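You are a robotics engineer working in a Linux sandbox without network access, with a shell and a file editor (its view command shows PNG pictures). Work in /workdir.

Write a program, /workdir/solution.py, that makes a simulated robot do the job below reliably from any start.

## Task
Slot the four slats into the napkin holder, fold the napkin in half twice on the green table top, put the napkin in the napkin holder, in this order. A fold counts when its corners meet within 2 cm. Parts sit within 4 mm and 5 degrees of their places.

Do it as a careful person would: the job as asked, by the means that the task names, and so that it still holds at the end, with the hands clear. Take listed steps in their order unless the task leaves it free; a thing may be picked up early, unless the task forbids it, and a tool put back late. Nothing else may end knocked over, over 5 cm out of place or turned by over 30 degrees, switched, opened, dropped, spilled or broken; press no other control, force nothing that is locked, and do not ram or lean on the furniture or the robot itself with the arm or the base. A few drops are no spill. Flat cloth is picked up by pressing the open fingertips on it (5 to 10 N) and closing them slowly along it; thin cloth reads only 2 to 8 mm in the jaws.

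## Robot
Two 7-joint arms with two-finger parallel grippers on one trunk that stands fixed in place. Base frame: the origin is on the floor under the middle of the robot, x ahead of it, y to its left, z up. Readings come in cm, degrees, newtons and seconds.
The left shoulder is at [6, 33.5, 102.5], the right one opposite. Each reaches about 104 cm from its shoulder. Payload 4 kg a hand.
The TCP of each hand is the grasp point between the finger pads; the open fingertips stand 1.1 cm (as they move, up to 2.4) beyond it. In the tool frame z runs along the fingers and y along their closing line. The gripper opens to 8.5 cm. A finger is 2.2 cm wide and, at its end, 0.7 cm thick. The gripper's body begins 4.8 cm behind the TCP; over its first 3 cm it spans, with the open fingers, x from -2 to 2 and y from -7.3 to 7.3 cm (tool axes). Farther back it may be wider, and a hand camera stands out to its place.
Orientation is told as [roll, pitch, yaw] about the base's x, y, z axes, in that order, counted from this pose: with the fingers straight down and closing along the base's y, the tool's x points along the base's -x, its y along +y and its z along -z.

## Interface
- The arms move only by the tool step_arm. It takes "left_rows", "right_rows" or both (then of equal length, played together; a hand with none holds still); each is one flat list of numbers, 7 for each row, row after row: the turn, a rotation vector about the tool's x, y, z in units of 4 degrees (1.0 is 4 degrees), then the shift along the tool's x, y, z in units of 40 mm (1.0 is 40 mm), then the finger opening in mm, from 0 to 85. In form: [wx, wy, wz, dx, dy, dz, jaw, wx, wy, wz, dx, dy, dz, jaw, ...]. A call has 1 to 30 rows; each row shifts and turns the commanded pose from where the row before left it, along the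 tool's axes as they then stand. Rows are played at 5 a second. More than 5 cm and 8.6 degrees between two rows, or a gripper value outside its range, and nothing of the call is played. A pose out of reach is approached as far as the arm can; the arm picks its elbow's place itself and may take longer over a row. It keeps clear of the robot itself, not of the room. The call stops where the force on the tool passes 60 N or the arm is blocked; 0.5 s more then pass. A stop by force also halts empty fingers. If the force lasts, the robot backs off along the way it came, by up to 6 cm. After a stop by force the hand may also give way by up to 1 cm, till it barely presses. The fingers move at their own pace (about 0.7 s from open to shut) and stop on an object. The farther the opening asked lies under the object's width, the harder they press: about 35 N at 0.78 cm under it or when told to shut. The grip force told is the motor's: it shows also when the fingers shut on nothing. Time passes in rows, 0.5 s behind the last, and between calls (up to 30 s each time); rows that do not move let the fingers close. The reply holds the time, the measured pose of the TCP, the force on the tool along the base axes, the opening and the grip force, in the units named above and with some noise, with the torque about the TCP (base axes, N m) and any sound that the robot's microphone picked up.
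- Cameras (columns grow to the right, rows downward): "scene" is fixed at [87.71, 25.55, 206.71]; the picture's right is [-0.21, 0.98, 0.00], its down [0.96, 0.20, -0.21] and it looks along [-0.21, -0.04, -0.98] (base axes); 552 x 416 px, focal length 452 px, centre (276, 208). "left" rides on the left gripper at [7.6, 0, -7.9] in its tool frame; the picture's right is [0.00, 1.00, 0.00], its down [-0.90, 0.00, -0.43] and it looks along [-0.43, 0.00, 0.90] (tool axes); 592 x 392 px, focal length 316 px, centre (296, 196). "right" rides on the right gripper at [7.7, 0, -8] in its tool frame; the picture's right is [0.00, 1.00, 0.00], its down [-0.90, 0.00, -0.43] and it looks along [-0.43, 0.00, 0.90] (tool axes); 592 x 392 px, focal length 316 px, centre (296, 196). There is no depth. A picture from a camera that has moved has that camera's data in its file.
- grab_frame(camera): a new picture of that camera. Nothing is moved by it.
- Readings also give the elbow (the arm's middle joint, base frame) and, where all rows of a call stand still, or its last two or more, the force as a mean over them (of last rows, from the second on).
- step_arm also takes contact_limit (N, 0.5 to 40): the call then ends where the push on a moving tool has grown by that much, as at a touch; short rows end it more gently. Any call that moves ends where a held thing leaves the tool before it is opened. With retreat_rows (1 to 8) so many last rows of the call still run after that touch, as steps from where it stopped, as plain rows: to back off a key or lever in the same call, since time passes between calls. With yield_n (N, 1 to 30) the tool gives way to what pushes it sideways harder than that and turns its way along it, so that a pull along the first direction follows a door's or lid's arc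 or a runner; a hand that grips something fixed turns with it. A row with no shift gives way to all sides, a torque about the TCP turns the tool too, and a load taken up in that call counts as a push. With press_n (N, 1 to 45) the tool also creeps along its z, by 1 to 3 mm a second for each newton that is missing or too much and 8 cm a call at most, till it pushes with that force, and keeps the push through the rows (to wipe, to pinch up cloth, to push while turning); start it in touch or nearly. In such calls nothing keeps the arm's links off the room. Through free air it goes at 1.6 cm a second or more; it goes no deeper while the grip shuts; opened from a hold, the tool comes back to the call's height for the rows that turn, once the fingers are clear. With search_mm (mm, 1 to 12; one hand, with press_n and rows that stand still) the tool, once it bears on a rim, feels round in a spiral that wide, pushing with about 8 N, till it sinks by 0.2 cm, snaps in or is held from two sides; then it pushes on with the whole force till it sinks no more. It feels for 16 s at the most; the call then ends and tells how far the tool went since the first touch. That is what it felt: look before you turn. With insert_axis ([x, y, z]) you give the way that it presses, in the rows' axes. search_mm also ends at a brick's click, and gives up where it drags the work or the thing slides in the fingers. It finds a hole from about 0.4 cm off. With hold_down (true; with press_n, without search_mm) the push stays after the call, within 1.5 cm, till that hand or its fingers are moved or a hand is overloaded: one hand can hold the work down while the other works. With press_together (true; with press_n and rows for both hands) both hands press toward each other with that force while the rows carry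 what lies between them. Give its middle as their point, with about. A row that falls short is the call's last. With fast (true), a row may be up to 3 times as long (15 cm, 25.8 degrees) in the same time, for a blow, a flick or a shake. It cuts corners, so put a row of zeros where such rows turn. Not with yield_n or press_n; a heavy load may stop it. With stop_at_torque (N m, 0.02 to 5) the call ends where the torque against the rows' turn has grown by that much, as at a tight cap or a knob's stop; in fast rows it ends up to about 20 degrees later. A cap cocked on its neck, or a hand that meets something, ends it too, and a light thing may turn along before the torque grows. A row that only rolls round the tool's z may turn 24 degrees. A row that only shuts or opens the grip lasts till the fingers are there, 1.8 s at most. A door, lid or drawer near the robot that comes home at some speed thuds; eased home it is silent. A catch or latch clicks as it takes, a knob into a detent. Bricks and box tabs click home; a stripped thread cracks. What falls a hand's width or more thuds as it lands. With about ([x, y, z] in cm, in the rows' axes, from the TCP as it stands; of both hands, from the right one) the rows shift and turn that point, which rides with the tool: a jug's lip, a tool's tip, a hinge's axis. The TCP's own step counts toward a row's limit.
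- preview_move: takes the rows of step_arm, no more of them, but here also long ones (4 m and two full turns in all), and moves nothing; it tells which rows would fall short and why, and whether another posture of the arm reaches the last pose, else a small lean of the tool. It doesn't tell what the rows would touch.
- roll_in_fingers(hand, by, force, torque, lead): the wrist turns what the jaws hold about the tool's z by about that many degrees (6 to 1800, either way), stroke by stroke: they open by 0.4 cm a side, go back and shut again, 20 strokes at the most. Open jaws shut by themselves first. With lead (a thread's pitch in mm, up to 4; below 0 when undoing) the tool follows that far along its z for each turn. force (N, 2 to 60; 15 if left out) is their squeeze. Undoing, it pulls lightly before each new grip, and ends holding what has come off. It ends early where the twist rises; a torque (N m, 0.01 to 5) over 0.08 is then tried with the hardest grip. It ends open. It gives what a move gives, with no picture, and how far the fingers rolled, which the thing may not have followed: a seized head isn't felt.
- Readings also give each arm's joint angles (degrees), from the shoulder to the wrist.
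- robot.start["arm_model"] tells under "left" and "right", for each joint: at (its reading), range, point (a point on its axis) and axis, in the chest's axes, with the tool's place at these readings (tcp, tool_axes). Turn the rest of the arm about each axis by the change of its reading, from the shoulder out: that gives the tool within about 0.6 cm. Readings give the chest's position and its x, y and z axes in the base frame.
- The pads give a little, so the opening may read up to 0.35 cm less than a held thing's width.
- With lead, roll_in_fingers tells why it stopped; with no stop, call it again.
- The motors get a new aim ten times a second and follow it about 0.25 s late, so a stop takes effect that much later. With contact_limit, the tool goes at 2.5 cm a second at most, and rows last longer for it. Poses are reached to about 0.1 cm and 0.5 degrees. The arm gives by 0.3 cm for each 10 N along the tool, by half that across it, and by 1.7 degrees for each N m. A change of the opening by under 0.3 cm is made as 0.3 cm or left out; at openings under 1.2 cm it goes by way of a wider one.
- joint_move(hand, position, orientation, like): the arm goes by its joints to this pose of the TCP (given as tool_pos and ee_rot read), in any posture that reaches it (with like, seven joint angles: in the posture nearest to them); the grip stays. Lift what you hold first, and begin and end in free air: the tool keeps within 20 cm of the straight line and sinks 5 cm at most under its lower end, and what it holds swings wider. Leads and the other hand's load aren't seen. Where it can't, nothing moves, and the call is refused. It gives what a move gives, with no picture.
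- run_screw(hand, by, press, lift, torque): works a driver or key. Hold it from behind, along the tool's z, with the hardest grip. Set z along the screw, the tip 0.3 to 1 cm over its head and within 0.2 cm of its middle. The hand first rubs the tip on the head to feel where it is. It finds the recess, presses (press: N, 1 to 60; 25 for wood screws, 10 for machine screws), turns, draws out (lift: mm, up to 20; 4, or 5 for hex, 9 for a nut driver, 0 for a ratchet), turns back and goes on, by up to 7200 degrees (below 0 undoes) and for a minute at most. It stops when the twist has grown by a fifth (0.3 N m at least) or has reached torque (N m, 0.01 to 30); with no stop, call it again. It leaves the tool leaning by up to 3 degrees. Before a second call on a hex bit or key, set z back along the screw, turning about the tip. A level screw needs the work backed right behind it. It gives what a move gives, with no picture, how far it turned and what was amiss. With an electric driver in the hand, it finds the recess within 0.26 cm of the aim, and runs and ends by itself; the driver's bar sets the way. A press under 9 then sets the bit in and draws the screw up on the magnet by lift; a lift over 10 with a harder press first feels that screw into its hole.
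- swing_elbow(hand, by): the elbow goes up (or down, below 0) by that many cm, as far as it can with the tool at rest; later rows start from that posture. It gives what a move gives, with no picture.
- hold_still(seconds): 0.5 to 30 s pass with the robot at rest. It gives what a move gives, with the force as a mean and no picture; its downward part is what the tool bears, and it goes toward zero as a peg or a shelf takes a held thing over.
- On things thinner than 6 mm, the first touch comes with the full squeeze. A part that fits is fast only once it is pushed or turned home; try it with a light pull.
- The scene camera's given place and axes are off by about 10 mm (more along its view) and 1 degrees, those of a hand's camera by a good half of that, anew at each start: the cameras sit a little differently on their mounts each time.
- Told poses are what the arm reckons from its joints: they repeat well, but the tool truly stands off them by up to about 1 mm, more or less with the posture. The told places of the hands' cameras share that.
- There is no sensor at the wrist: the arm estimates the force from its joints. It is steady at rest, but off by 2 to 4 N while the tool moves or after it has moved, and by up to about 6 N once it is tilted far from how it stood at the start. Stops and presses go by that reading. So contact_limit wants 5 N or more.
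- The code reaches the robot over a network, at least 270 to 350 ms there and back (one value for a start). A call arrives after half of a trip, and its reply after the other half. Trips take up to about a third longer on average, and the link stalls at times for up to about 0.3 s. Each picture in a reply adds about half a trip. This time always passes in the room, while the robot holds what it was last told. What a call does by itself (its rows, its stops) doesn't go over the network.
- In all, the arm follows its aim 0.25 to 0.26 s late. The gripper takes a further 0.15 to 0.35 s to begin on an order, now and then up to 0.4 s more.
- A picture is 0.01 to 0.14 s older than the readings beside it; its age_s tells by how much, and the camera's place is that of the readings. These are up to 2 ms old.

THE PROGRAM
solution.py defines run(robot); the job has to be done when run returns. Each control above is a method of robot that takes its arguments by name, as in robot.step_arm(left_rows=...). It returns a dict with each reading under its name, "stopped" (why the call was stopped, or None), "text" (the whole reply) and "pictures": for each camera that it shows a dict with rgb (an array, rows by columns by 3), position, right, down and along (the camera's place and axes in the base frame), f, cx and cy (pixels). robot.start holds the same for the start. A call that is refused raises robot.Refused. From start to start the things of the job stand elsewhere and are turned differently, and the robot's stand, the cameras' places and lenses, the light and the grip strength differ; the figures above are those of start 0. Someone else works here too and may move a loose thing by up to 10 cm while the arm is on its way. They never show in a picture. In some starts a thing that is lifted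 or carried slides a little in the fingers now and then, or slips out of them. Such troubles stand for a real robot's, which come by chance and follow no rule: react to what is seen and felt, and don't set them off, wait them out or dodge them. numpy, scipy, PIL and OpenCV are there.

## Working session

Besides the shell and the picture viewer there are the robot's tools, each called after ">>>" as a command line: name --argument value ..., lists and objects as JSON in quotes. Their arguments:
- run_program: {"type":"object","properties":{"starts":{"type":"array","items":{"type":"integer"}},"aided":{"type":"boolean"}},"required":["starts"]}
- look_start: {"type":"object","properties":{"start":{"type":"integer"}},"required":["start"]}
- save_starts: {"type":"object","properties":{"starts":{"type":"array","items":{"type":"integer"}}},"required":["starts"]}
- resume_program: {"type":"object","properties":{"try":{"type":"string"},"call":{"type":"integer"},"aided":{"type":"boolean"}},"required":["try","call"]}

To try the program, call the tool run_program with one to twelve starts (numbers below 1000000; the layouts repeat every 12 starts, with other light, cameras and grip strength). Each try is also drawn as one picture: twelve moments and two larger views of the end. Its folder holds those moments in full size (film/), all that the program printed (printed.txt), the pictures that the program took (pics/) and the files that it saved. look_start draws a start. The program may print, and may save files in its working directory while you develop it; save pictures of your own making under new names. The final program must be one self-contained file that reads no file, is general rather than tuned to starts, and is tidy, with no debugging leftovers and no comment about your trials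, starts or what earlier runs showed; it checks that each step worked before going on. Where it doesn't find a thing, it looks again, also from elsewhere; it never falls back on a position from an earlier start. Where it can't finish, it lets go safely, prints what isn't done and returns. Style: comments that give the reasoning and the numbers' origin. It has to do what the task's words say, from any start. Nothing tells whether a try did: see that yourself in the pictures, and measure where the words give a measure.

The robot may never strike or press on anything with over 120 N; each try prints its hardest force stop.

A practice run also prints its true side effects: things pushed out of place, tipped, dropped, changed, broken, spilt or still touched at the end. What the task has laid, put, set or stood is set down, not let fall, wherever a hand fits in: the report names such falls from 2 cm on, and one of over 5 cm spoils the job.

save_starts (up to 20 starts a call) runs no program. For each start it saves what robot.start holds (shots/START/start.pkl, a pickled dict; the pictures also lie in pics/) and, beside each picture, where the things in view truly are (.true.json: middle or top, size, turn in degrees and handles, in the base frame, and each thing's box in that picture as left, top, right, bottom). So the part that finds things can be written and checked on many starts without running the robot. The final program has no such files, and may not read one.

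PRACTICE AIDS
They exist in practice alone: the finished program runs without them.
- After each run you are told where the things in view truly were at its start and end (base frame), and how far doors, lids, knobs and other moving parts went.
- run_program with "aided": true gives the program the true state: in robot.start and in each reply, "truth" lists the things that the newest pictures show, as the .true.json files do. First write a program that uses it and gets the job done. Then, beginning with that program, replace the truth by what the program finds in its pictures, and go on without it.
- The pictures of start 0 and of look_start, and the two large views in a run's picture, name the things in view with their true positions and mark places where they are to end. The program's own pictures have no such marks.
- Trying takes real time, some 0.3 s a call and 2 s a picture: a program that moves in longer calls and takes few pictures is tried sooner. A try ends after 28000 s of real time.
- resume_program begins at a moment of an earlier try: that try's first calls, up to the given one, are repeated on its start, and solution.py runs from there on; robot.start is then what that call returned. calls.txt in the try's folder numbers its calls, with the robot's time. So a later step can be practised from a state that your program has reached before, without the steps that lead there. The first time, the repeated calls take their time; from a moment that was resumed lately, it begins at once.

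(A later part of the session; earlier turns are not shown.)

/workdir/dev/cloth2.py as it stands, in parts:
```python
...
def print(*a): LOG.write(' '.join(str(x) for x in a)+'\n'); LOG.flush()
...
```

```bash
cd /workdir && cat dev/dbg.py dev/c3.py && sed -n '/^def run/,$p' solution.py && cat dev/mm.py dev/sum.sh
```

```text
import pickle
LOG=open('log.txt','w')
def log(*a): LOG.write(' '.join(str(np.round(x,2).tolist()) if isinstance(x,(np.ndarray,np.floating,float)) else str(x) for x in a)+'\n'); LOG.flush()
LAY={(66.6,-10.3):0,(68.3,-7.4):1,(67.8,-7.4):2,(73.1,-8.2):3,(71.3,-13.0):4,(64.1,-9.2):5,(70.8,-8.5):6,(74.6,-11.8):7,(66.6,-6.0):8,(72.5,-11.8):9,(71.2,-7.2):10,(69.6,-6.3):11}
def thing(r,name,key='centre'): return [t for t in r['truth'] if t['name']==name and key in t]
_play=Arms.play
def play(s,rows,**o):
    ok=_play(s,rows,**o)
    for l in s.reading['text'].split('\n'):
        if not l.startswith(('time','left_','right_','chest','left joints','right joints')): log('     >',s.reading['time'],l)
    return ok
Arms.play=play
def show(b,tag,hs=HANDS):
    L=b.reading
    log(tag,'t',L['time'],*[f"| {h[0]} {L[h+'_tool_pos']} {split_axes(b.pose(h)[1]).round(1).tolist()} F{L[h+'_contact_force']} w{L[h+'_width']} g{L[h+'_gripper_force']}" for h in hs])
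def grab(b,c): return b.robot.grab_frame(camera=c)
def nap(b,tag='',cam='scene'):
    n=thing(grab(b,cam),'napkin')
    if not n: log('  no napkin'); return
    n=n[0]; C=np.array(n['own_corners'])
    D=np.linalg.norm(C[:,None]-C[None],axis=2)
    log('   napkin',tag,n['own_corners'],'top',n['top_z'],'open',n['lies_open'],'D',np.sort(D[np.triu_indices(4,1)]).round(1).tolist()); return C
def lin(a,b,n): return [np.array(a,float)+(np.array(b,float)-np.array(a,float))*t for t in np.linspace(0,1,n+1)[1:]]
def pinch(b,G,R,W,F=8):
    b.follow({h:[(G[h]-tip_offset(R[h],W)+[0,0,2],R[h],W)] for h in G},3)
    b.follow({h:[(G[h]-tip_offset(R[h],W)+[0,0,.25],R[h],W)] for h in G},1)
    b.grip(G,*[W]*5,press_n=F); show(b,'pressed',G)
    b.grip(G,*np.linspace(W,0,int(W/.6)+1)[1:],0,0,press_n=F); show(b,'closed',G)
    p={h:b.pose(h) for h in G}
    b.follow({h:[(p[h][0]+[0,0,1.2],p[h][1])] for h in G},.4)
class Pair:
    def __init__(s,b,G,R):
        s.b=b; s.c=(G['left']+G['right'])/2; s.arm={h:G[h]-s.c for h in HANDS}; s.R=dict(R)
    def poses(s,k):
        T=turn_z(k[3]); L=turn_by([k[5],-k[4],0])
        return {h:(k[:3]+T@s.arm[h]-L@T@tip_offset(s.R[h]),L@T@s.R[h]) for h in HANDS}
    def go(s,keys):
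        P=[s.poses(np.array(k,float)) for k in keys]
        log('   margins',[round(min(s.b.margin(h,*p[h]) for p in P),1) for h in HANDS])
        return s.b.follow({h:[p[h] for p in P] for h in HANDS})
def release(b,w=2.0):
    b.grip(HANDS,w)
    b.follow({h:[(b.pose(h)[0]-b.pose(h)[1][:,2]*2+[0,0,2],b.pose(h)[1]),(b.pose(h)[0]+[0,0,14],b.pose(h)[1],5)] for h in HANDS},1.5)
def lay(P,start,d,run,flat,end=.5):
    "start: key; descend over run-flat, then drag"
    keys=[]; start=np.array(start,float)
    for x in np.linspace(0,run,int(run)+1)[1:]:
        k=start.copy(); k[:2]+=np.array(d)*x; k[2]=74.1+end+(start[2]-74.1-end)*max(0,1-x/(run-flat)); keys.append(k)
    P.go(keys)
def best_pinch(b,h,g,head,lo,hi=36,skews=(0,5,10,15,20,25)):
    for sk in skews:
        for t in range(lo,hi+1,2):
            for sg in (1,-1):
                R=aim(head+sg*sk,t)
                if min(b.margin(h,g-tip_offset(R)+[0,0,z],R) for z in (0,12))>1: return R
def run(robot):
    b=Arms(robot)
    Hd=thing(robot.start,'napkin holder')[0]
    L=LAY[tuple(Hd['centre'][:2])]
    W,W2,lean,flat={5:(4.5,4.5,20,3),6:(4.5,5.5,35,3),9:(5,5,20,6),3:(5.5,4.5,35,0),4:(4.5,5,25,3),2:(5,4,25,3)}[L]
    log('variant',L,W,W2,lean,flat)
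    C=np.array(thing(robot.start,'napkin')[0]['own_corners']); c=C.mean(0)
    def corner(sx,sy): return C[np.argmax((C-c)@[sx,sy,0])]
    SY={'left':1,'right':-1}
    G={};R={}
    for h in HANDS:
        G[h]=(corner(1,SY[h])+corner(-1,SY[h]))/2+[0,-SY[h]*1.8,0]
        R[h]=best_pinch(b,h,G[h],-90*SY[h],10); log(h,split_axes(R[h]))
    b.follow({h:[([50,SY[h]*20+25,98],aim(-90*SY[h],10)),(G[h]-tip_offset(R[h],W)+[0,0,10],R[h],W)] for h in HANDS})
    pinch(b,G,R,W)
    d=G['left']-G['right']; phi=azimuth_of(d)
    P=Pair(b,G,R); c=P.c
    P.go(lin([*c[:2],75.5,0,0,0],[*c[:2],83,0,0,0],8)); 
    R0=dict(R); R1={h:aim(phi+(180 if h=='left' else 0),np.hypot(*split_axes(R[h])[1:])) for h in HANDS}
    b.follow({h:[(G[h]+[0,0,9]-tip_offset(R1[h]),R1[h])] for h in HANDS}) if False else None
    st=[77,25,91.1,90-phi,lean,0]
    P.go(lin([*c[:2],83,0,0,0],[*c[:2],91.1,0,lean/2,0],8)+lin([*c[:2],91.1,0,lean/2,0],st,6)); show(b,'hang1'); nap(b,'hang1','left')
    lay(P,st,[-1,0],22,flat); show(b,'down1'); nap(b,'down1','left')
    release(b); C=nap(b,'fold1','left'); grab(b,'right')
    ym=C[:,1].mean(); xf=C[:,0].mean()
    G={'left':np.array([xf-2,ym,74.1]),'right':np.array([xf-15.3+1.8,ym,74.1])}
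    R={'left':aim(0,0),'right':aim(0,40)}
    b.follow({'left':[(G['left']+[0,12,16],R['left'],W2)],'right':[(G['right']+[0,-8,12],R['right'],W2)]})
    b.follow({h:[(G[h]+[0,0,8],R[h])] for h in HANDS})
    pinch(b,G,R,W2)
    P=Pair(b,G,R); c=P.c
    top=[*c[:2],91.1,0,0,0]
    P.go(lin([*c[:2],75.5,0,0,0],top,15)); show(b,'hang2'); nap(b,'hang2','right')
    mid=[64,25,91.1,90,0,0]; st=[77,25,91.1,90,lean,0]
    P.go(lin(top,mid,14)+lin(mid,st,10)); show(b,'turned'); nap(b,'turned','right')
    lay(P,st,[-1,0],22,flat); show(b,'down2'); nap(b,'down2','right')
    release(b); C=nap(b,'fold2','right'); grab(b,'left'); grab(b,'scene')
import sys,glob
from PIL import Image, ImageDraw
# usage: mm.py runglob from to cams cols scale [crop l t r b]
runs=sorted(glob.glob(f'/workdir/runs/{sys.argv[1]}'))
a,b,cams,cols,sc=int(sys.argv[2]),int(sys.argv[3]),sys.argv[4],int(sys.argv[5]),float(sys.argv[6])
crop=tuple(map(int,sys.argv[7:11])) if len(sys.argv)>7 else None
w,h=(592,416 if 's' in cams else 392) if not crop else (crop[2]-crop[0],crop[3]-crop[1])
w,h=int(w*sc),int(h*sc); cells=[]
for run in runs:
    fs=sorted([f for f in glob.glob(run+'/pics/*.png') if a<=int(f.split('/')[-1].split('_')[0])<=b and f.split('_')[-1][0] in cams],key=lambda f:int(f.split('/')[-1].split('_')[0]))
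    cells+=fs+[None]*(-len(fs)%cols)
W=Image.new('RGB',(w*cols,h*(len(cells)//cols)))
for i,f in enumerate(cells):
    if f is None: continue
    im=Image.open(f).convert('RGB')
    if crop: im=im.crop(crop)
    im=im.resize((int(im.width*sc),int(im.height*sc)),Image.LANCZOS); ImageDraw.Draw(im).text((3,3),f.split('/')[-3][4:]+' '+f.split('/')[-1][:-4],fill=(255,255,0))
    W.paste(im,((i%cols)*w,(i//cols)*h))
W.save('/workdir/z.png'); print(len(cells),W.size)
for d in /workdir/runs/$1*; do echo == $d; grep -h "variant\|napkin\|>" $d/log.txt | sed 's/\[\[.*\]\] top/top/' | cut -c1-${2:-170}; grep closed $d/log.txt | grep -o "w[0-9.]* g" | tr '\n' ' '; echo; done
```

```bash
cd /workdir && python3 dev/mm.py '008*' 1 999 lrs 9 0.36 && sh dev/sum.sh 008 200
```

```text
108 (1917, 1788)
== /workdir/runs/008_start2
variant 2 5 4 25 3
   napkin hang1 top 92.9 open 0.15 D [4.0, 6.6, 28.9, 32.1, 32.3, 35.8]
   napkin down1 top 81.0 open 0.26 D [3.9, 11.8, 26.9, 27.7, 30.6, 31.5]
   napkin fold1 top 77.1 open 0.28 D [3.7, 10.1, 27.9, 30.1, 31.4, 33.8]
   napkin hang2 top 92.7 open 0.13 D [4.5, 4.7, 5.0, 5.6, 6.0, 7.4]
     > 99.7 right hand out of reach, approached as far as the arm can: row 24 (row 24: joint 7 at its end (1 is at the shoulder); short by 0.9 cm and 3.0 degrees)
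   napkin turned top 92.6 open 0.11 D [2.1, 2.5, 4.0, 4.9, 5.1, 6.2]
     > 101.4 right hand out of reach, approached as far as the arm can: row 1 (row 1: joint 7 at its end (1 is at the shoulder); short by 3.0 cm and 6.0 degrees)
   napkin down2 top 92.6 open 0.11 D [1.9, 2.3, 3.6, 4.8, 4.9, 5.6]
     > 105.9 right hand out of reach, approached as far as the arm can: row 4 (row 4: joint 7 at its end (1 is at the shoulder); short by 1.0 cm and 0.0 degrees)
   napkin fold2 top 81.4 open 0.18 D [1.8, 2.4, 4.6, 4.9, 6.2, 6.5]
w0.23 g w0.2 g w0.59 g w0.0 g 
== /workdir/runs/008_start3
variant 3 5.5 4.5 35 0
   napkin hang1 top 92.5 open 0.13 D [1.7, 3.9, 31.9, 31.9, 32.3, 32.4]
     > 50.1 stopped in row 13 (right hand): the held thing left the tool; the commanded pose is now the measured one
   napkin down1 top 83.0 open 0.23 D [1.1, 3.0, 23.1, 23.4, 24.0, 24.3]
   napkin fold1 top 79.6 open 0.27 D [1.0, 3.1, 23.3, 23.6, 24.1, 24.4]
   napkin hang2 top 93.1 open 0.17 D [1.5, 7.4, 12.1, 12.5, 14.2, 14.2]
     > 96.8 right hand out of reach, approached as far as the arm can: row 23 (row 23: joint 7 at its end (1 is at the shoulder); short by 0.3 cm and 2.0 degrees)
   napkin turned top 93.1 open 0.13 D [1.9, 10.2, 10.5, 12.0, 12.2, 13.0]
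     > 98.5 right hand out of reach, approached as far as the arm can: row 1 (row 1: joint 7 at its end (1 is at the shoulder); short by 1.7 cm and 5.0 degrees)
   napkin down2 top 93.1 open 0.14 D [1.9, 9.9, 10.1, 11.9, 12.5, 13.5]
     > 102.5 right hand out of reach, approached as far as the arm can: row 4 (row 4: joint 7 at its end (1 is at the shoulder); short by 0.8 cm and 0.0 degrees)
   napkin fold2 top 81.1 open 0.19 D [2.0, 8.3, 11.8, 12.4, 13.0, 14.3]
w0.16 g w0.72 g w0.88 g w0.0 g 
== /workdir/runs/008_start4
variant 4 4.5 5 25 3
   napkin hang1 top 92.7 open 0.09 D [0.7, 1.2, 30.8, 31.4, 31.7, 32.3]
     > 53.0 right hand out of reach, approached as far as the arm can: row 19 (row 19: joint 2, 7 at its end (1 is at the shoulder); short by 0.5 cm and 0.0 degrees)
   napkin down1 top 78.3 open 0.2 D [2.8, 4.4, 29.7, 29.9, 31.0, 31.1]
   napkin fold1 top 77.0 open 0.23 D [4.6, 4.6, 29.9, 30.0, 31.2, 32.0]
   napkin hang2 top 77.0 open 0.23 D [4.5, 4.7, 29.5, 29.6, 31.0, 31.5]
     > 93.7 right hand out of reach, approached as far as the arm can: row 24 (row 24: joint 7 at its end (1 is at the shoulder); short by 0.9 cm and 3.0 degrees)
   napkin turned top 77.0 open 0.23 D [4.5, 4.7, 29.5, 29.6, 31.0, 31.5]
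     > 95.7 right hand out of reach, approached as far as the arm can: row 1 (row 1: joint 7 at its end (1 is at the shoulder); short by 2.9 cm and 6.0 degrees)
   napkin down2 top 77.0 open 0.23 D [4.5, 4.7, 29.5, 29.6, 31.0, 31.5]
     > 99.9 right hand out of reach, approached as far as the arm can: row 4 (row 4: joint 7 at its end (1 is at the shoulder); short by 0.8 cm and 0.0 degrees)
   napkin fold2 top 77.0 open 0.23 D [4.5, 4.7, 29.5, 29.6, 31.0, 31.5]
w0.2 g w0.15 g w0.0 g w0.0 g 
== /workdir/runs/008_start5
variant 5 4.5 4.5 20 3
   napkin hang1 top 92.6 open 0.14 D [2.5, 4.1, 27.5, 27.8, 31.3, 31.5]
   napkin down1 top 76.2 open 0.52 D [1.8, 8.1, 25.0, 25.1, 32.1, 32.2]
   napkin fold1 top 76.4 open 0.52 D [2.1, 8.2, 25.0, 25.0, 32.1, 32.4]
   napkin hang2 top 93.3 open 0.1 D [1.3, 2.8, 3.4, 3.4, 3.7, 4.5]
   napkin turned top 93.0 open 0.09 D [1.6, 3.3, 3.5, 3.7, 3.7, 4.8]
   napkin down2 top 77.2 open 0.29 D [1.2, 3.5, 3.6, 3.9, 4.2, 4.3]
   napkin fold2 top 77.3 open 0.3 D [1.2, 3.5, 3.6, 4.0, 4.3, 4.3]
w0.2 g w0.2 g w0.28 g w0.64 g 
== /workdir/runs/008_start6
variant 6 4.5 5.5 35 3
   napkin hang1 top 92.2 open 0.13 D [1.2, 3.9, 30.9, 32.0, 32.0, 33.1]
   napkin down1 top 78.1 open 0.38 D [3.3, 12.0, 29.6, 30.4, 30.4, 32.3]
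   napkin fold1 top 77.7 open 0.41 D [5.4, 12.9, 29.5, 30.6, 30.7, 33.8]
   napkin hang2 top 94.0 open 0.15 D [1.6, 4.9, 7.3, 7.7, 8.3, 8.6]
   napkin turned top 92.8 open 0.19 D [3.1, 6.1, 8.1, 10.1, 13.7, 15.6]
   napkin down2 top 79.6 open 0.16 D [1.1, 1.7, 9.2, 9.6, 9.7, 10.0]
   napkin fold2 top 79.8 open 0.18 D [0.7, 1.7, 9.2, 9.6, 9.7, 10.0]
w0.2 g w0.48 g w0.59 g w0.0 g 
== /workdir/runs/008_start9
variant 9 5 5 20 6
   napkin hang1 top 92.7 open 0.15 D [3.6, 4.2, 29.7, 31.8, 32.3, 34.6]
   napkin down1 top 76.3 open 0.49 D [1.7, 1.8, 30.6, 32.2, 32.3, 33.9]
   napkin fold1 top 76.6 open 0.5 D [1.7, 1.8, 30.7, 32.2, 32.4, 33.9]
   napkin hang2 top 93.6 open 0.11 D [2.2, 3.0, 3.2, 3.4, 4.6, 4.7]
   napkin turned top 93.4 open 0.08 D [1.8, 2.0, 2.8, 2.9, 3.1, 3.4]
   napkin down2 top 77.0 open 0.25 D [1.0, 2.6, 3.5, 4.6, 6.9, 7.5]
   napkin fold2 top 77.4 open 0.27 D [1.1, 2.8, 3.8, 4.8, 7.3, 8.0]
w0.48 g w0.17 g w0.28 g w0.2 g 
```

View /workdir/z.png

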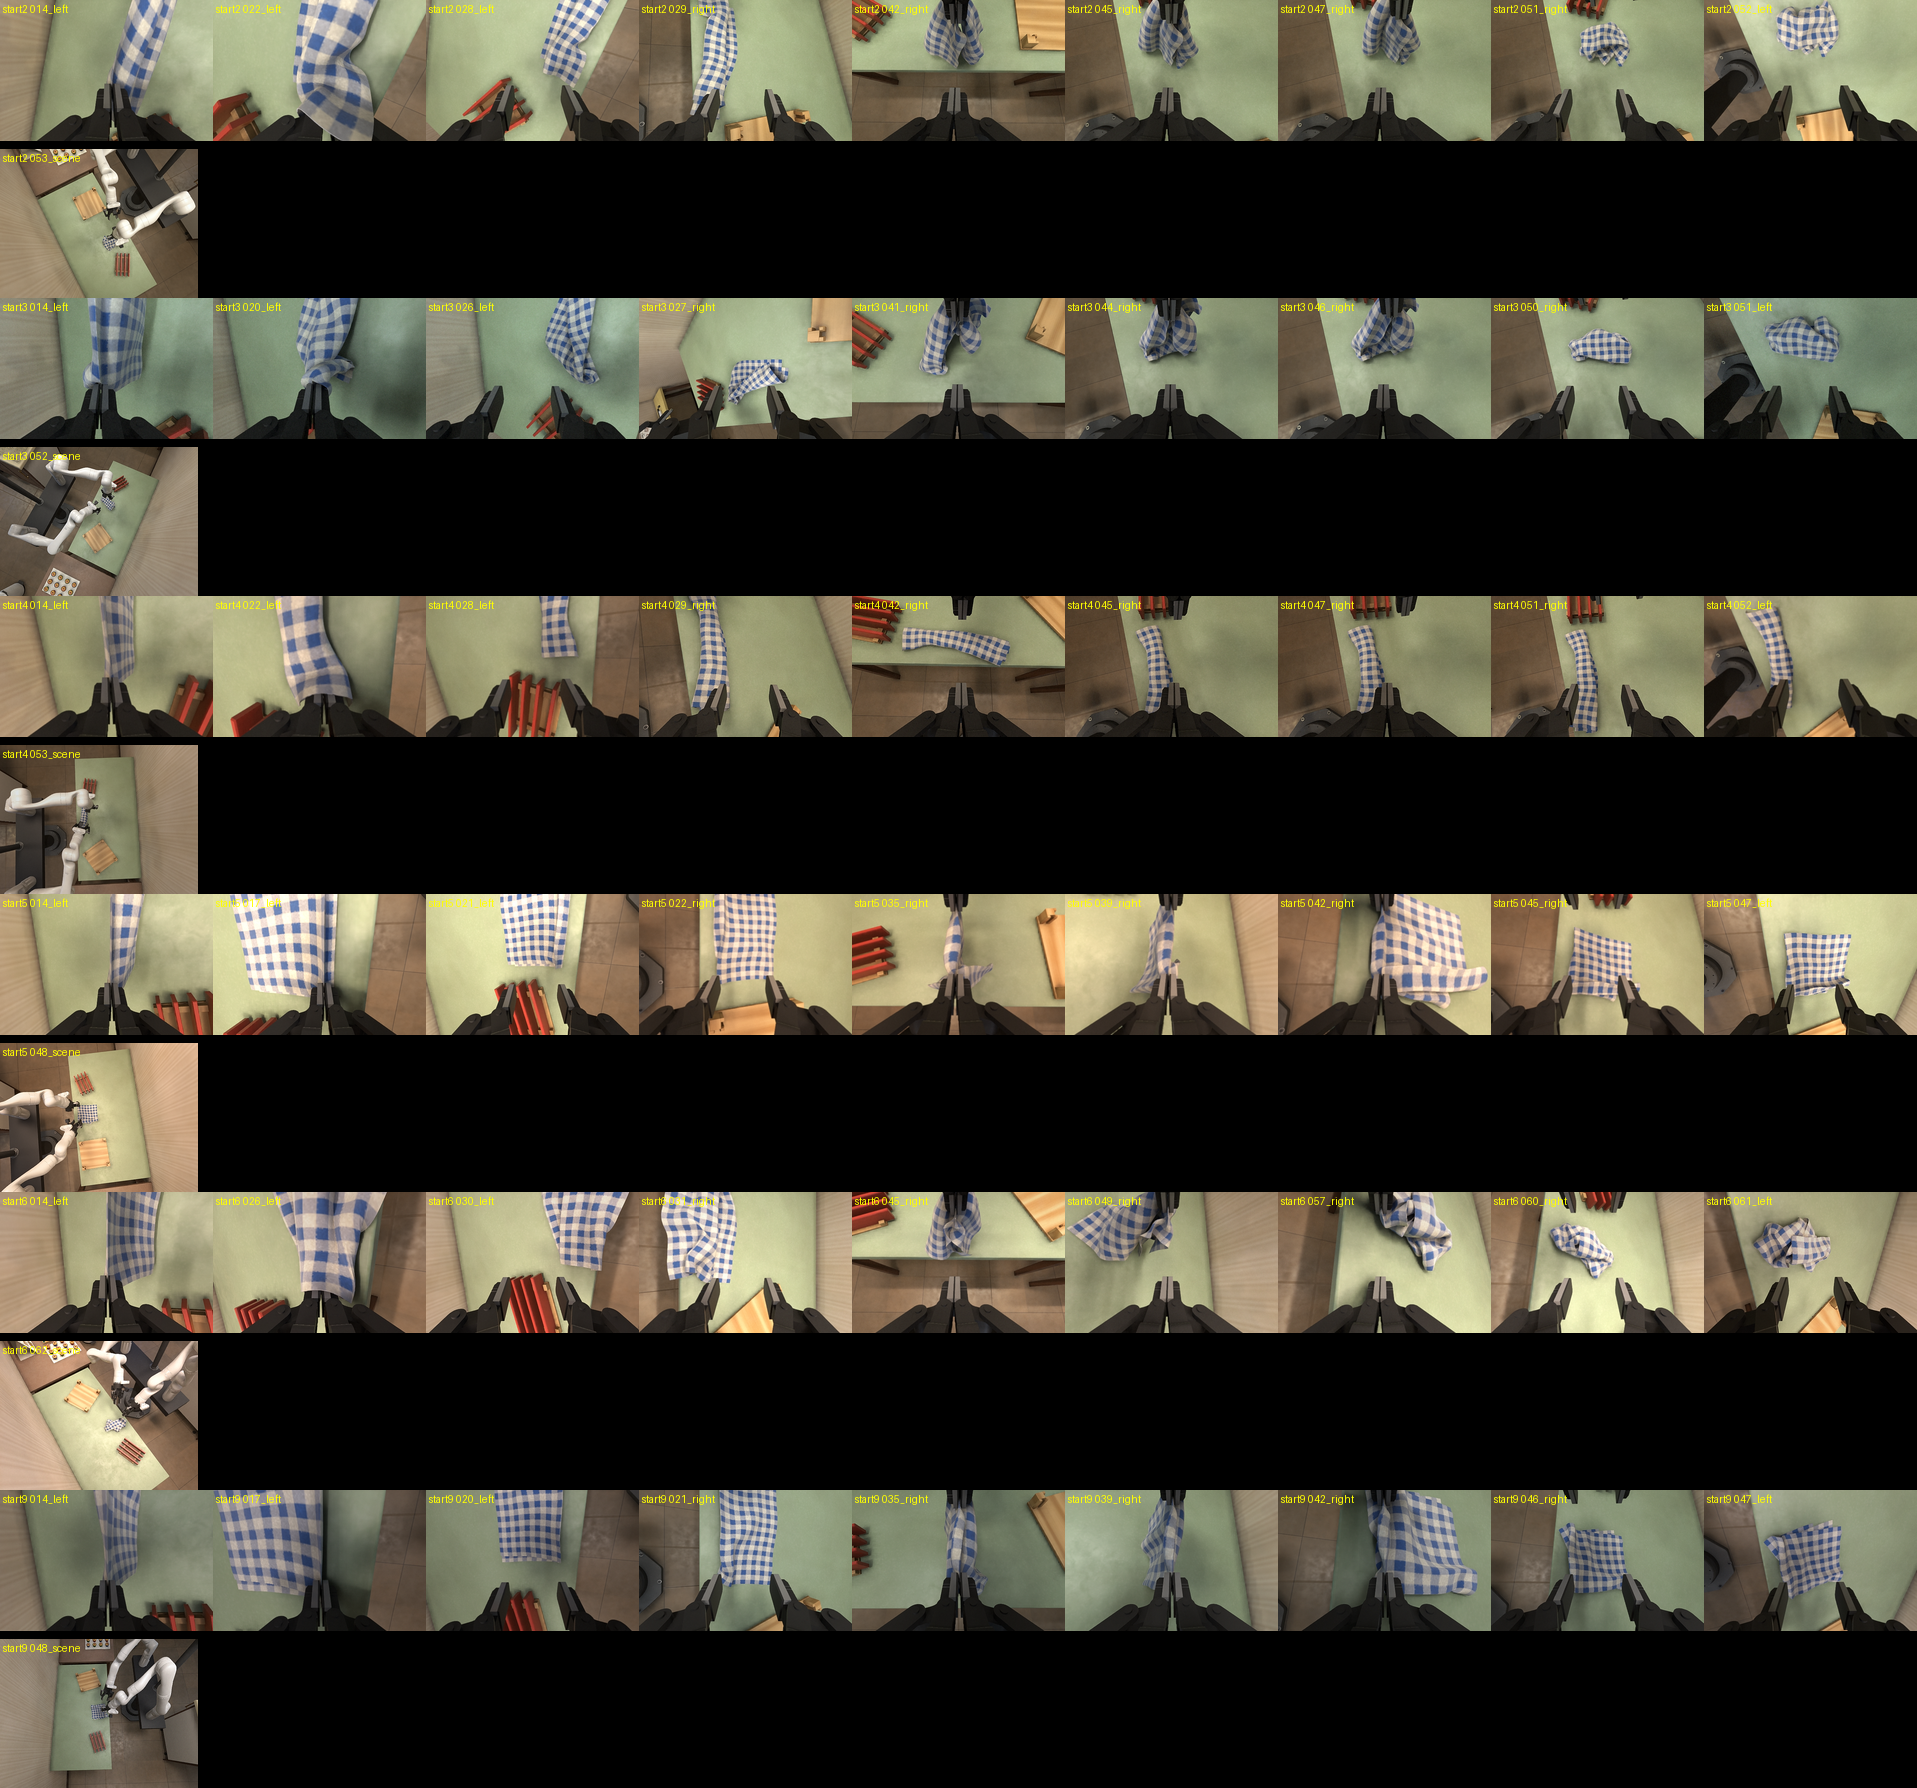

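```bash
cd /workdir && for s in 4 2 5 9; do echo == $s; head -22 runs/008_start$s/log.txt | cut -c1-260; done; python3 - <<'E'
import json
t=json.load(open('/workdir/shots/0/pics/'+[f for f in __import__('os').listdir('/workdir/shots/0/pics') if 'scene.true' in f][0]))
print(json.dumps(t)[:3000])
E
```

```text
== 4
variant 4 4.5 5 25 3
left [-90.0, 0.0, -10.0]
right [80.0, 5.9, 33.48]
pressed t 15.1 | l [73.04, 38.47, 76.38] [-90.0, 0.1, -9.6] F[0.4, 0.2, 7.8] w4.56 g1.2 | r [75.23, 10.94, 76.48] [80.4, 6.2, 33.6] F[1.4, -0.7, 6.9] w4.56 g0.5
closed t 19.7 | l [73.18, 38.47, 76.61] [-89.9, 0.8, -9.8] F[0.1, 0.4, 8.4] w0.2 g23.2 | r [75.05, 11.26, 76.61] [80.3, 6.1, 33.7] F[-2.4, 0.6, 8.6] w0.15 g24.7
   margins [np.float64(4.3), np.float64(1.7)]
   margins [np.float64(5.0), np.float64(2.3)]
hang1 t 27.3 | l [75.86, 38.56, 93.47] [-96.6, 24.0, -10.6] F[-0.1, -3.2, -0.5] w0.2 g23.8 | r [75.74, 10.41, 93.37] [83.4, 30.1, 34.5] F[1.4, 4.4, 1.9] w0.15 g25.2
   napkin hang1 [[77.6, 41.4, 77.3], [77.3, 9.1, 76.6], [77.6, 9.7, 76.9], [78.3, 40.5, 77.5]] top 92.7 open 0.09 D [0.7, 1.2, 30.8, 31.4, 31.7, 32.3]
   margins [-1.4, -1.7]
     > 53.0 right hand out of reach, approached as far as the arm can: row 19 (row 19: joint 2, 7 at its end (1 is at the shoulder); short by 0.5 cm and 0.0 degrees)
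down1 t 53.0 | l [54.89, 38.48, 76.84] [-96.5, 24.0, -10.2] F[2.9, -5.6, 0.8] w0.2 g23.5 | r [55.24, 10.12, 77.17] [84.1, 30.2, 35.0] F[1.4, 6.8, 1.6] w0.2 g24.9
   napkin down1 [[53.2, 39.5, 75.5], [54.5, 9.9, 74.1], [57.0, 8.7, 74.1], [57.4, 39.7, 74.1]] top 78.3 open 0.2 D [2.8, 4.4, 29.7, 29.9, 31.0, 31.1]
   napkin fold1 [[52.8, 38.7, 74.4], [51.7, 8.7, 74.1], [55.9, 6.9, 74.1], [57.4, 38.1, 74.1]] top 77.0 open 0.23 D [4.6, 4.6, 29.9, 30.0, 31.2, 32.0]
pressed t 78.5 | l [52.46, 23.1, 76.1] [-0.1, 0.1, -0.5] F[-0.3, -1.0, 8.5] w5.03 g1.7 | r [41.55, 23.04, 75.39] [-0.1, 40.0, 0.0] F[1.1, 0.7, 0.9] w4.96 g0.1
closed t 81.9 | l [52.54, 23.01, 76.46] [-0.4, 0.4, -0.3] F[-0.3, -1.5, 7.5] w0.0 g20.7 | r [43.57, 23.08, 72.93] [-0.1, 40.0, -0.2] F[1.5, 0.1, 1.0] w0.0 g18.6
   margins [9.8, 11.2]
hang2 t 87.4 | l [52.51, 23.19, 93.64] [0.1, 0.0, -0.2] F[0.0, -0.2, 0.7] w0.0 g20.6 | r [40.26, 23.16, 93.69] [0.2, 40.0, -0.1] F[1.2, 0.6, 1.5] w0.0 g18.4
   napkin hang2 [[53.4, 40.3, 74.4], [51.1, 10.9, 74.1], [55.1, 8.8, 74.1], [58.1, 39.7, 74.1]] top 77.0 open 0.23 D [4.5, 4.7, 29.5, 29.6, 31.0, 31.5]
   margins [10.6, 1.1]
     > 93.7 right hand out of reach, approached as far as the arm can: row 24 (row 24: joint 7 at its end (1 is at the shoulder); short by 0.9 cm and 3.0 degrees)
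turned t 93.7 | l [62.89, 30.31, 93.5] [77.0, 0.0, 0.1] F[0.9, -0.9, -0.1] w0.0 g20.3 | r [59.11, 18.43, 93.71] [74.0, 11.3, 38.3] F[1.1, 0.7, 2.1] w0.0 g18.8
== 2
variant 2 5 4 25 3
left [-75.0, 3.11, -11.59]
right [80.0, 6.25, 35.45]
pressed t 15.5 | l [77.01, 39.68, 76.3] [-75.2, 3.2, -11.6] F[-2.0, 1.7, 8.0] w5.07 g1.1 | r [75.18, 12.09, 76.42] [80.2, 6.8, 35.8] F[-0.6, -2.6, 6.0] w5.03 g0.9
closed t 22.9 | l [77.12, 39.59, 76.64] [-75.0, 3.6, -11.8] F[-2.0, 0.0, 8.6] w0.23 g29.0 | r [75.15, 12.24, 76.73] [80.1, 6.8, 35.9] F[0.2, -1.2, 9.4] w0.2 g41.3
   margins [np.float64(1.8), np.float64(1.9)]
   margins [np.float64(2.4), np.float64(2.5)]
hang1 t 30.6 | l [76.05, 38.8, 93.53] [-74.5, 28.4, -11.8] F[-0.7, -3.8, 1.6] w0.2 g28.5 | r [75.8, 10.18, 93.36] [92.2, 25.3, 37.4] F[-0.6, 3.7, -1.1] w0.16 g40.8
   napkin hang1 [[74.6, 44.0, 80.4], [76.1, 11.9, 77.4], [78.1, 8.5, 77.8], [79.6, 40.6, 77.8]] top 92.9 open 0.15 D [4.0, 6.6, 28.9, 32.1, 32.3, 35.8]
   margins [-1.8, -1.6]
down1 t 56.8 | l [54.2, 38.34, 76.9] [-74.3, 28.8, -12.2] F[0.7, -5.8, 6.9] w0.2 g28.0 | r [53.59, 9.86, 77.28] [91.8, 25.8, 37.4] F[0.8, 5.0, 1.7] w0.16 g40.6
   napkin down1 [[50.7, 37.1, 81.0], [55.9, 11.7, 74.0], [56.4, 7.8, 74.3], [60.0, 39.1, 74.1]] top 81.0 open 0.26 D [3.9, 11.8, 26.9, 27.7, 30.6, 31.5]
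   napkin fold1 [[52.0, 40.0, 74.1], [53.2, 9.9, 74.1], [53.4, 6.2, 74.1], [61.5, 36.5, 74.1]] top 77.1 open 0.28 D [3.7, 10.1, 27.9, 30.1, 31.4, 33.8]
pressed t 83.1 | l [53.1, 23.23, 76.48] [-0.0, 0.2, -0.1] F[-2.1, 0.8, 7.5] w4.06 g0.5 | r [41.96, 23.14, 75.46] [-0.2, 39.8, -0.0] F[-2.3, -1.1, -0.7] w4.1 g0.0
closed t 87.1 | l [53.22, 23.2, 76.67] [0.2, 0.3, 0.0] F[1.0, 0.6, 8.1] w0.59 g31.6 | r [44.19, 23.1, 72.76] [-0.3, 39.9, 0.0] F[1.4, -0.5, -0.1] w0.0 g30.5
   margins [10.0, 11.3]
hang2 t 93.1 | l [53.03, 23.18, 93.6] [-0.3, 0.2, -0.0] F[-0.7, 1.9, -0.3] w0.16 g40.6 | r [40.81, 23.17, 93.71] [0.1, 39.8, 0.2] F[-0.1, -0.9, -1.8] w0.0 g30.6
   napkin hang2 [[50.2, 23.5, 75.0], [51.9, 20.6, 78.7], [52.9, 20.0, 74.1], [56.0, 24.7, 74.1]] top 92.7 open 0.13 D [4.5, 4.7, 5.0, 5.6, 6.0, 7.4]
   margins [10.6, 1.1]
     > 99.7 right hand out of reach, approached as far as the arm can: row 24 (row 24: joint 7 at its end (1 is at the shoulder); short by 0.9 cm and 3.0 degrees)
turned t 99.7 | l [62.87, 30.35, 93.42] [77.1, -0.2, -0.2] F[-1.9, -0.3, -0.4] w0.16 g40.8 | r [59.21, 18.51, 93.69] [74.2, 11.2, 38.1] F[-0.5, -0.6, 0.3] w0.0 g30.1
   napkin turned [[62.3, 28.1, 74.6], [65.4, 27.9, 78.7], [64.0, 26.9, 74.1], [62.2, 30.5, 74.1]] top 92.6 open 0.11 D [2.1, 2.5, 4.0, 4.9, 5.1, 6.2]
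== 5
variant 5 4.5 4.5 20 3
left [-90.0, 0.0, -10.0]
right [90.0, 0.0, 26.0]
pressed t 14.7 | l [70.23, 38.89, 76.41] [-89.9, 0.2, -10.0] F[1.9, 1.8, 8.0] w4.61 g1.8 | r [69.79, 11.26, 76.47] [90.1, 0.1, 26.0] F[-0.8, -1.7, 5.7] w4.56 g0.7
closed t 19.2 | l [70.26, 38.76, 76.68] [-89.9, 0.7, -10.0] F[2.7, 0.9, 7.9] w0.2 g35.1 | r [69.85, 11.5, 76.71] [90.5, 0.1, 26.1] F[-0.5, 0.0, 8.6] w0.2 g37.1
   margins [np.float64(7.1), np.float64(1.8)]
   margins [np.float64(7.6), np.float64(2.2)]
hang1 t 26.9 | l [76.14, 38.43, 93.52] [-91.6, 19.5, -10.3] F[0.9, -7.4, -1.3] w0.2 g34.6 | r [76.03, 10.66, 93.6] [95.3, 18.0, 26.9] F[1.0, 4.2, -0.4] w0.2 g36.5
   napkin hang1 [[76.3, 40.1, 76.8], [78.5, 12.5, 78.7], [79.2, 8.7, 77.4], [78.8, 40.0, 77.1]] top 92.6 open 0.14 D [2.5, 4.1, 27.5, 27.8, 31.3, 31.5]
   margins [-0.7, -0.3]
down1 t 32.7 | l [53.96, 38.58, 76.96] [-91.5, 19.9, -10.8] F[1.2, -10.0, -0.7] w0.2 g34.8 | r [54.0, 10.63, 77.15] [95.5, 18.3, 26.6] F[0.5, 9.0, 1.7] w0.2 g36.8
   napkin down1 [[66.4, 41.0, 74.1], [64.8, 16.1, 74.9], [68.5, 8.9, 74.1], [68.2, 41.0, 74.1]] top 76.2 open 0.52 D [1.8, 8.1, 25.0, 25.1, 32.1, 32.2]
   napkin fold1 [[66.1, 41.0, 74.1], [65.0, 16.0, 74.8], [68.7, 8.7, 74.1], [68.2, 40.8, 74.1]] top 76.4 open 0.52 D [2.1, 8.2, 25.0, 25.0, 32.1, 32.4]
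pressed t 51.9 | l [65.07, 26.57, 76.36] [-0.0, 0.3, -0.0] F[-1.0, 0.3, 8.2] w4.52 g0.9 | r [53.52, 26.85, 76.47] [0.4, 40.6, 0.4] F[-0.8, -0.7, 7.7] w4.52 g1.4
closed t 59.8 | l [65.13, 26.52, 76.58] [-0.4, -0.1, -0.2] F[0.4, -0.7, 7.8] w0.28 g37.4 | r [53.82, 26.94, 76.63] [0.3, 41.1, 1.1] F[0.1, -1.7, 11.6] w0.64 g6.0
   margins [np.float64(10.1), np.float64(5.9)]
hang2 t 66.4 | l [64.84, 26.74, 93.6] [0.1, 0.0, -0.2] F[0.3, 0.8, -0.4] w0.28 g36.4 | r [52.94, 26.67, 93.68] [0.2, 39.8, 0.1] F[4.1, -0.3, 1.9] w0.2 g36.2
   napkin hang2 [[66.3, 28.1, 78.1], [64.6, 26.4, 75.3], [67.3, 27.2, 75.0], [67.5, 28.5, 78.1]] top 93.3 open 0.1 D [1.3, 2.8, 3.4, 3.4, 3.7, 4.5]
   margins [np.float64(9.5), np.float64(2.3)]
turned t 76.2 | l [76.22, 30.69, 93.35] [89.8, 19.8, 0.0] F[1.3, -0.6, -1.1] w0.28 g36.9 | r [75.99, 18.44, 93.46] [97.0, 16.5, 40.5] F[-0.2, 1.9, 1.9] w0.2 g37.3
   napkin turned [[76.0, 32.0, 78.1], [77.4, 30.1, 75.2], [77.9, 33.4, 75.2], [75.8, 33.6, 78.0]] top 93.0 open 0.09 D [1.6, 3.3, 3.5, 3.7, 3.7, 4.8]
   margins [-2.7, 1.0]
== 9
variant 9 5 5 20 6
left [-90.0, 0.0, -10.0]
right [90.0, 0.0, 26.0]
pressed t 14.5 | l [70.05, 38.88, 76.38] [-90.3, 0.4, -9.8] F[-1.6, 2.4, 7.6] w5.07 g1.0 | r [69.84, 11.26, 76.38] [89.7, -0.1, 25.9] F[-1.2, -3.3, 7.8] w5.07 g1.4
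closed t 24.4 | l [70.15, 38.77, 76.69] [-90.3, 0.6, -9.5] F[-1.1, 0.4, 9.0] w0.48 g5.8 | r [69.92, 11.55, 76.74] [90.0, 0.5, 26.4] F[-0.4, -0.5, 8.6] w0.17 g40.2
   margins [np.float64(7.1), np.float64(1.8)]
   margins [np.float64(7.6), np.float64(2.2)]
hang1 t 32.6 | l [76.13, 38.65, 93.47] [-91.8, 19.7, -10.2] F[-1.2, -2.1, -1.5] w0.2 g40.1 | r [76.04, 10.62, 93.61] [95.7, 18.1, 26.7] F[0.6, 1.8, 0.7] w0.17 g39.7
   napkin hang1 [[75.0, 41.7, 76.8], [76.5, 9.4, 77.3], [77.4, 7.4, 80.2], [78.2, 39.0, 76.8]] top 92.7 open 0.15 D [3.6, 4.2, 29.7, 31.8, 32.3, 34.6]
   margins [-0.7, -0.3]
down1 t 38.3 | l [54.15, 38.7, 76.97] [-91.2, 19.8, -10.1] F[-0.3, -1.8, -0.1] w0.2 g40.1 | r [54.11, 10.69, 77.07] [94.8, 18.6, 26.5] F[2.1, 2.8, 0.2] w0.17 g39.6
   napkin down1 [[68.9, 41.7, 74.1], [67.1, 9.5, 74.1], [67.6, 7.8, 74.1], [69.1, 40.0, 74.1]] top 76.3 open 0.49 D [1.7, 1.8, 30.6, 32.2, 32.3, 33.9]
   napkin fold1 [[68.8, 41.3, 74.1], [66.4, 9.0, 74.1], [67.3, 7.4, 74.1], [69.0, 39.6, 74.1]] top 76.6 open 0.5 D [1.7, 1.8, 30.7, 32.2, 32.4, 33.9]
pressed t 55.6 | l [66.06, 24.26, 76.3] [0.1, 0.3, -0.1] F[-1.3, 0.4, 8.5] w5.04 g1.6 | r [54.73, 24.44, 76.38] [-0.3, 40.4, 0.0] F[-0.5, -0.5, 8.0] w5.01 g1.1
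closed t 61.4 | l [66.15, 24.4, 76.63] [-0.0, 0.5, -0.1] F[0.9, 1.5, 7.5] w0.28 g40.0 | r [55.1, 24.58, 76.6] [-0.4, 40.8, 0.8] F[2.2, -2.2, 12.3] w0.2 g40.4
   margins [np.float64(9.0), np.float64(7.6)]
hang2 t 66.7 | l [65.71, 24.25, 93.54] [0.1, -0.2, -0.0] F[-2.2, 0.9, -2.2] w0.28 g40.1 | r [53.68, 24.4, 93.71] [0.1, 40.2, -0.0] F[3.9, -1.5, -1.0] w0.2 g39.2
   napkin hang2 [[67.9, 25.8, 76.4], [66.0, 24.7, 76.5], [67.8, 23.2, 78.3], [68.2, 27.8, 79.1]] top 93.6 open 0.11 D [2.2, 3.0, 3.2, 3.4, 4.6, 4.7]
   margins [np.float64(8.7), np.float64(2.3)]
turned t 76.4 | l [76.29, 30.64, 93.41] [89.5, 20.0, -0.2] F[-1.5, -2.0, -1.1] w0.28 g39.5 | r [76.06, 18.61, 93.4] [97.2, 16.1, 40.6] F[0.1, 1.9, -0.2] w0.2 g39.0
   napkin turned [[75.6, 35.0, 76.6], [78.0, 33.5, 77.1], [78.3, 34.4, 78.6], [75.5, 34.6, 78.6]] top 93.4 open 0.08 D [1.8, 2.0, 2.8, 2.9, 3.1, 3.4]
   margins [-2.7, 0.9]
{"time_s": 0.0, "things": [{"name": "napkin holder", "centre": [66.6, -10.3, 76.1], "size": [24.0, 24.0, 4.2], "yaw": -163.0, "tilt": 0, "foot_top_z": [74.0, 78.2], "box": [120, 160, 208, 249]}, {"name": "side slat", "centre": [60.1, 56.7, 76.6], "size": [19.3, 0.9, 4.0], "yaw": -126.0, "tilt": 0, "foot_top_z": [74.6, 78.6], "box": [367, 200, 419, 252]}, {"name": "side slat", "centre": [62.8, 54.7, 76.6], "size": [19.3, 0.9, 4.0], "yaw": -126.0, "tilt": 0, "foot_top_z": [74.6, 78.6], "box": [359, 208, 411, 259]}, {"name": "side slat", "centre": [65.6, 52.7, 76.6], "size": [19.3, 0.9, 4.0], "yaw": -126.0, "tilt": 0, "foot_top_z": [74.6, 78.6], "box": [350, 215, 402, 267]}, {"name": "side slat", "centre": [68.3, 50.7, 76.6], "size": [19.3, 0.9, 4.0], "yaw": -126.0, "tilt": 0, "foot_top_z": [74.6, 78.6], "box": [342, 223, 394, 276]}, {"name": "napkin", "centre": [67.0, 25.1, 74.0], "corners": [[50.0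, 10.1, 74.1], [82.2, 8.5, 74.1], [83.2, 40.8, 74.1], [51.0, 42.4, 74.1]], "top_z": 74.1, "own_corners": [[51.0, 42.4, 74.1], [50.0, 10.1, 74.1], [82.2, 8.5, 74.1], [83.2, 40.8, 74.1]], "lies_open": 1.0, "box": [215, 166, 347, 294]}, {"name": "green table top", "top": [79.8, 25.0, 74.0], "size": [119.0, 59.0], "yaw": -90.0}, {"name": "napkin holder", "top": [66.6, -10.3, 75.0], "size": [19.4, 19.4], "yaw": -163.0}, {"name": "slotted block", "centre": [64.2, 53.7, 74.9], "size": [14.0, 13.2, 1.8], "yaw": -126.0, "tilt": 0, "foot_top_z": [74.0, 75.8], "box": [346, 206, 411, 271]}]}
```

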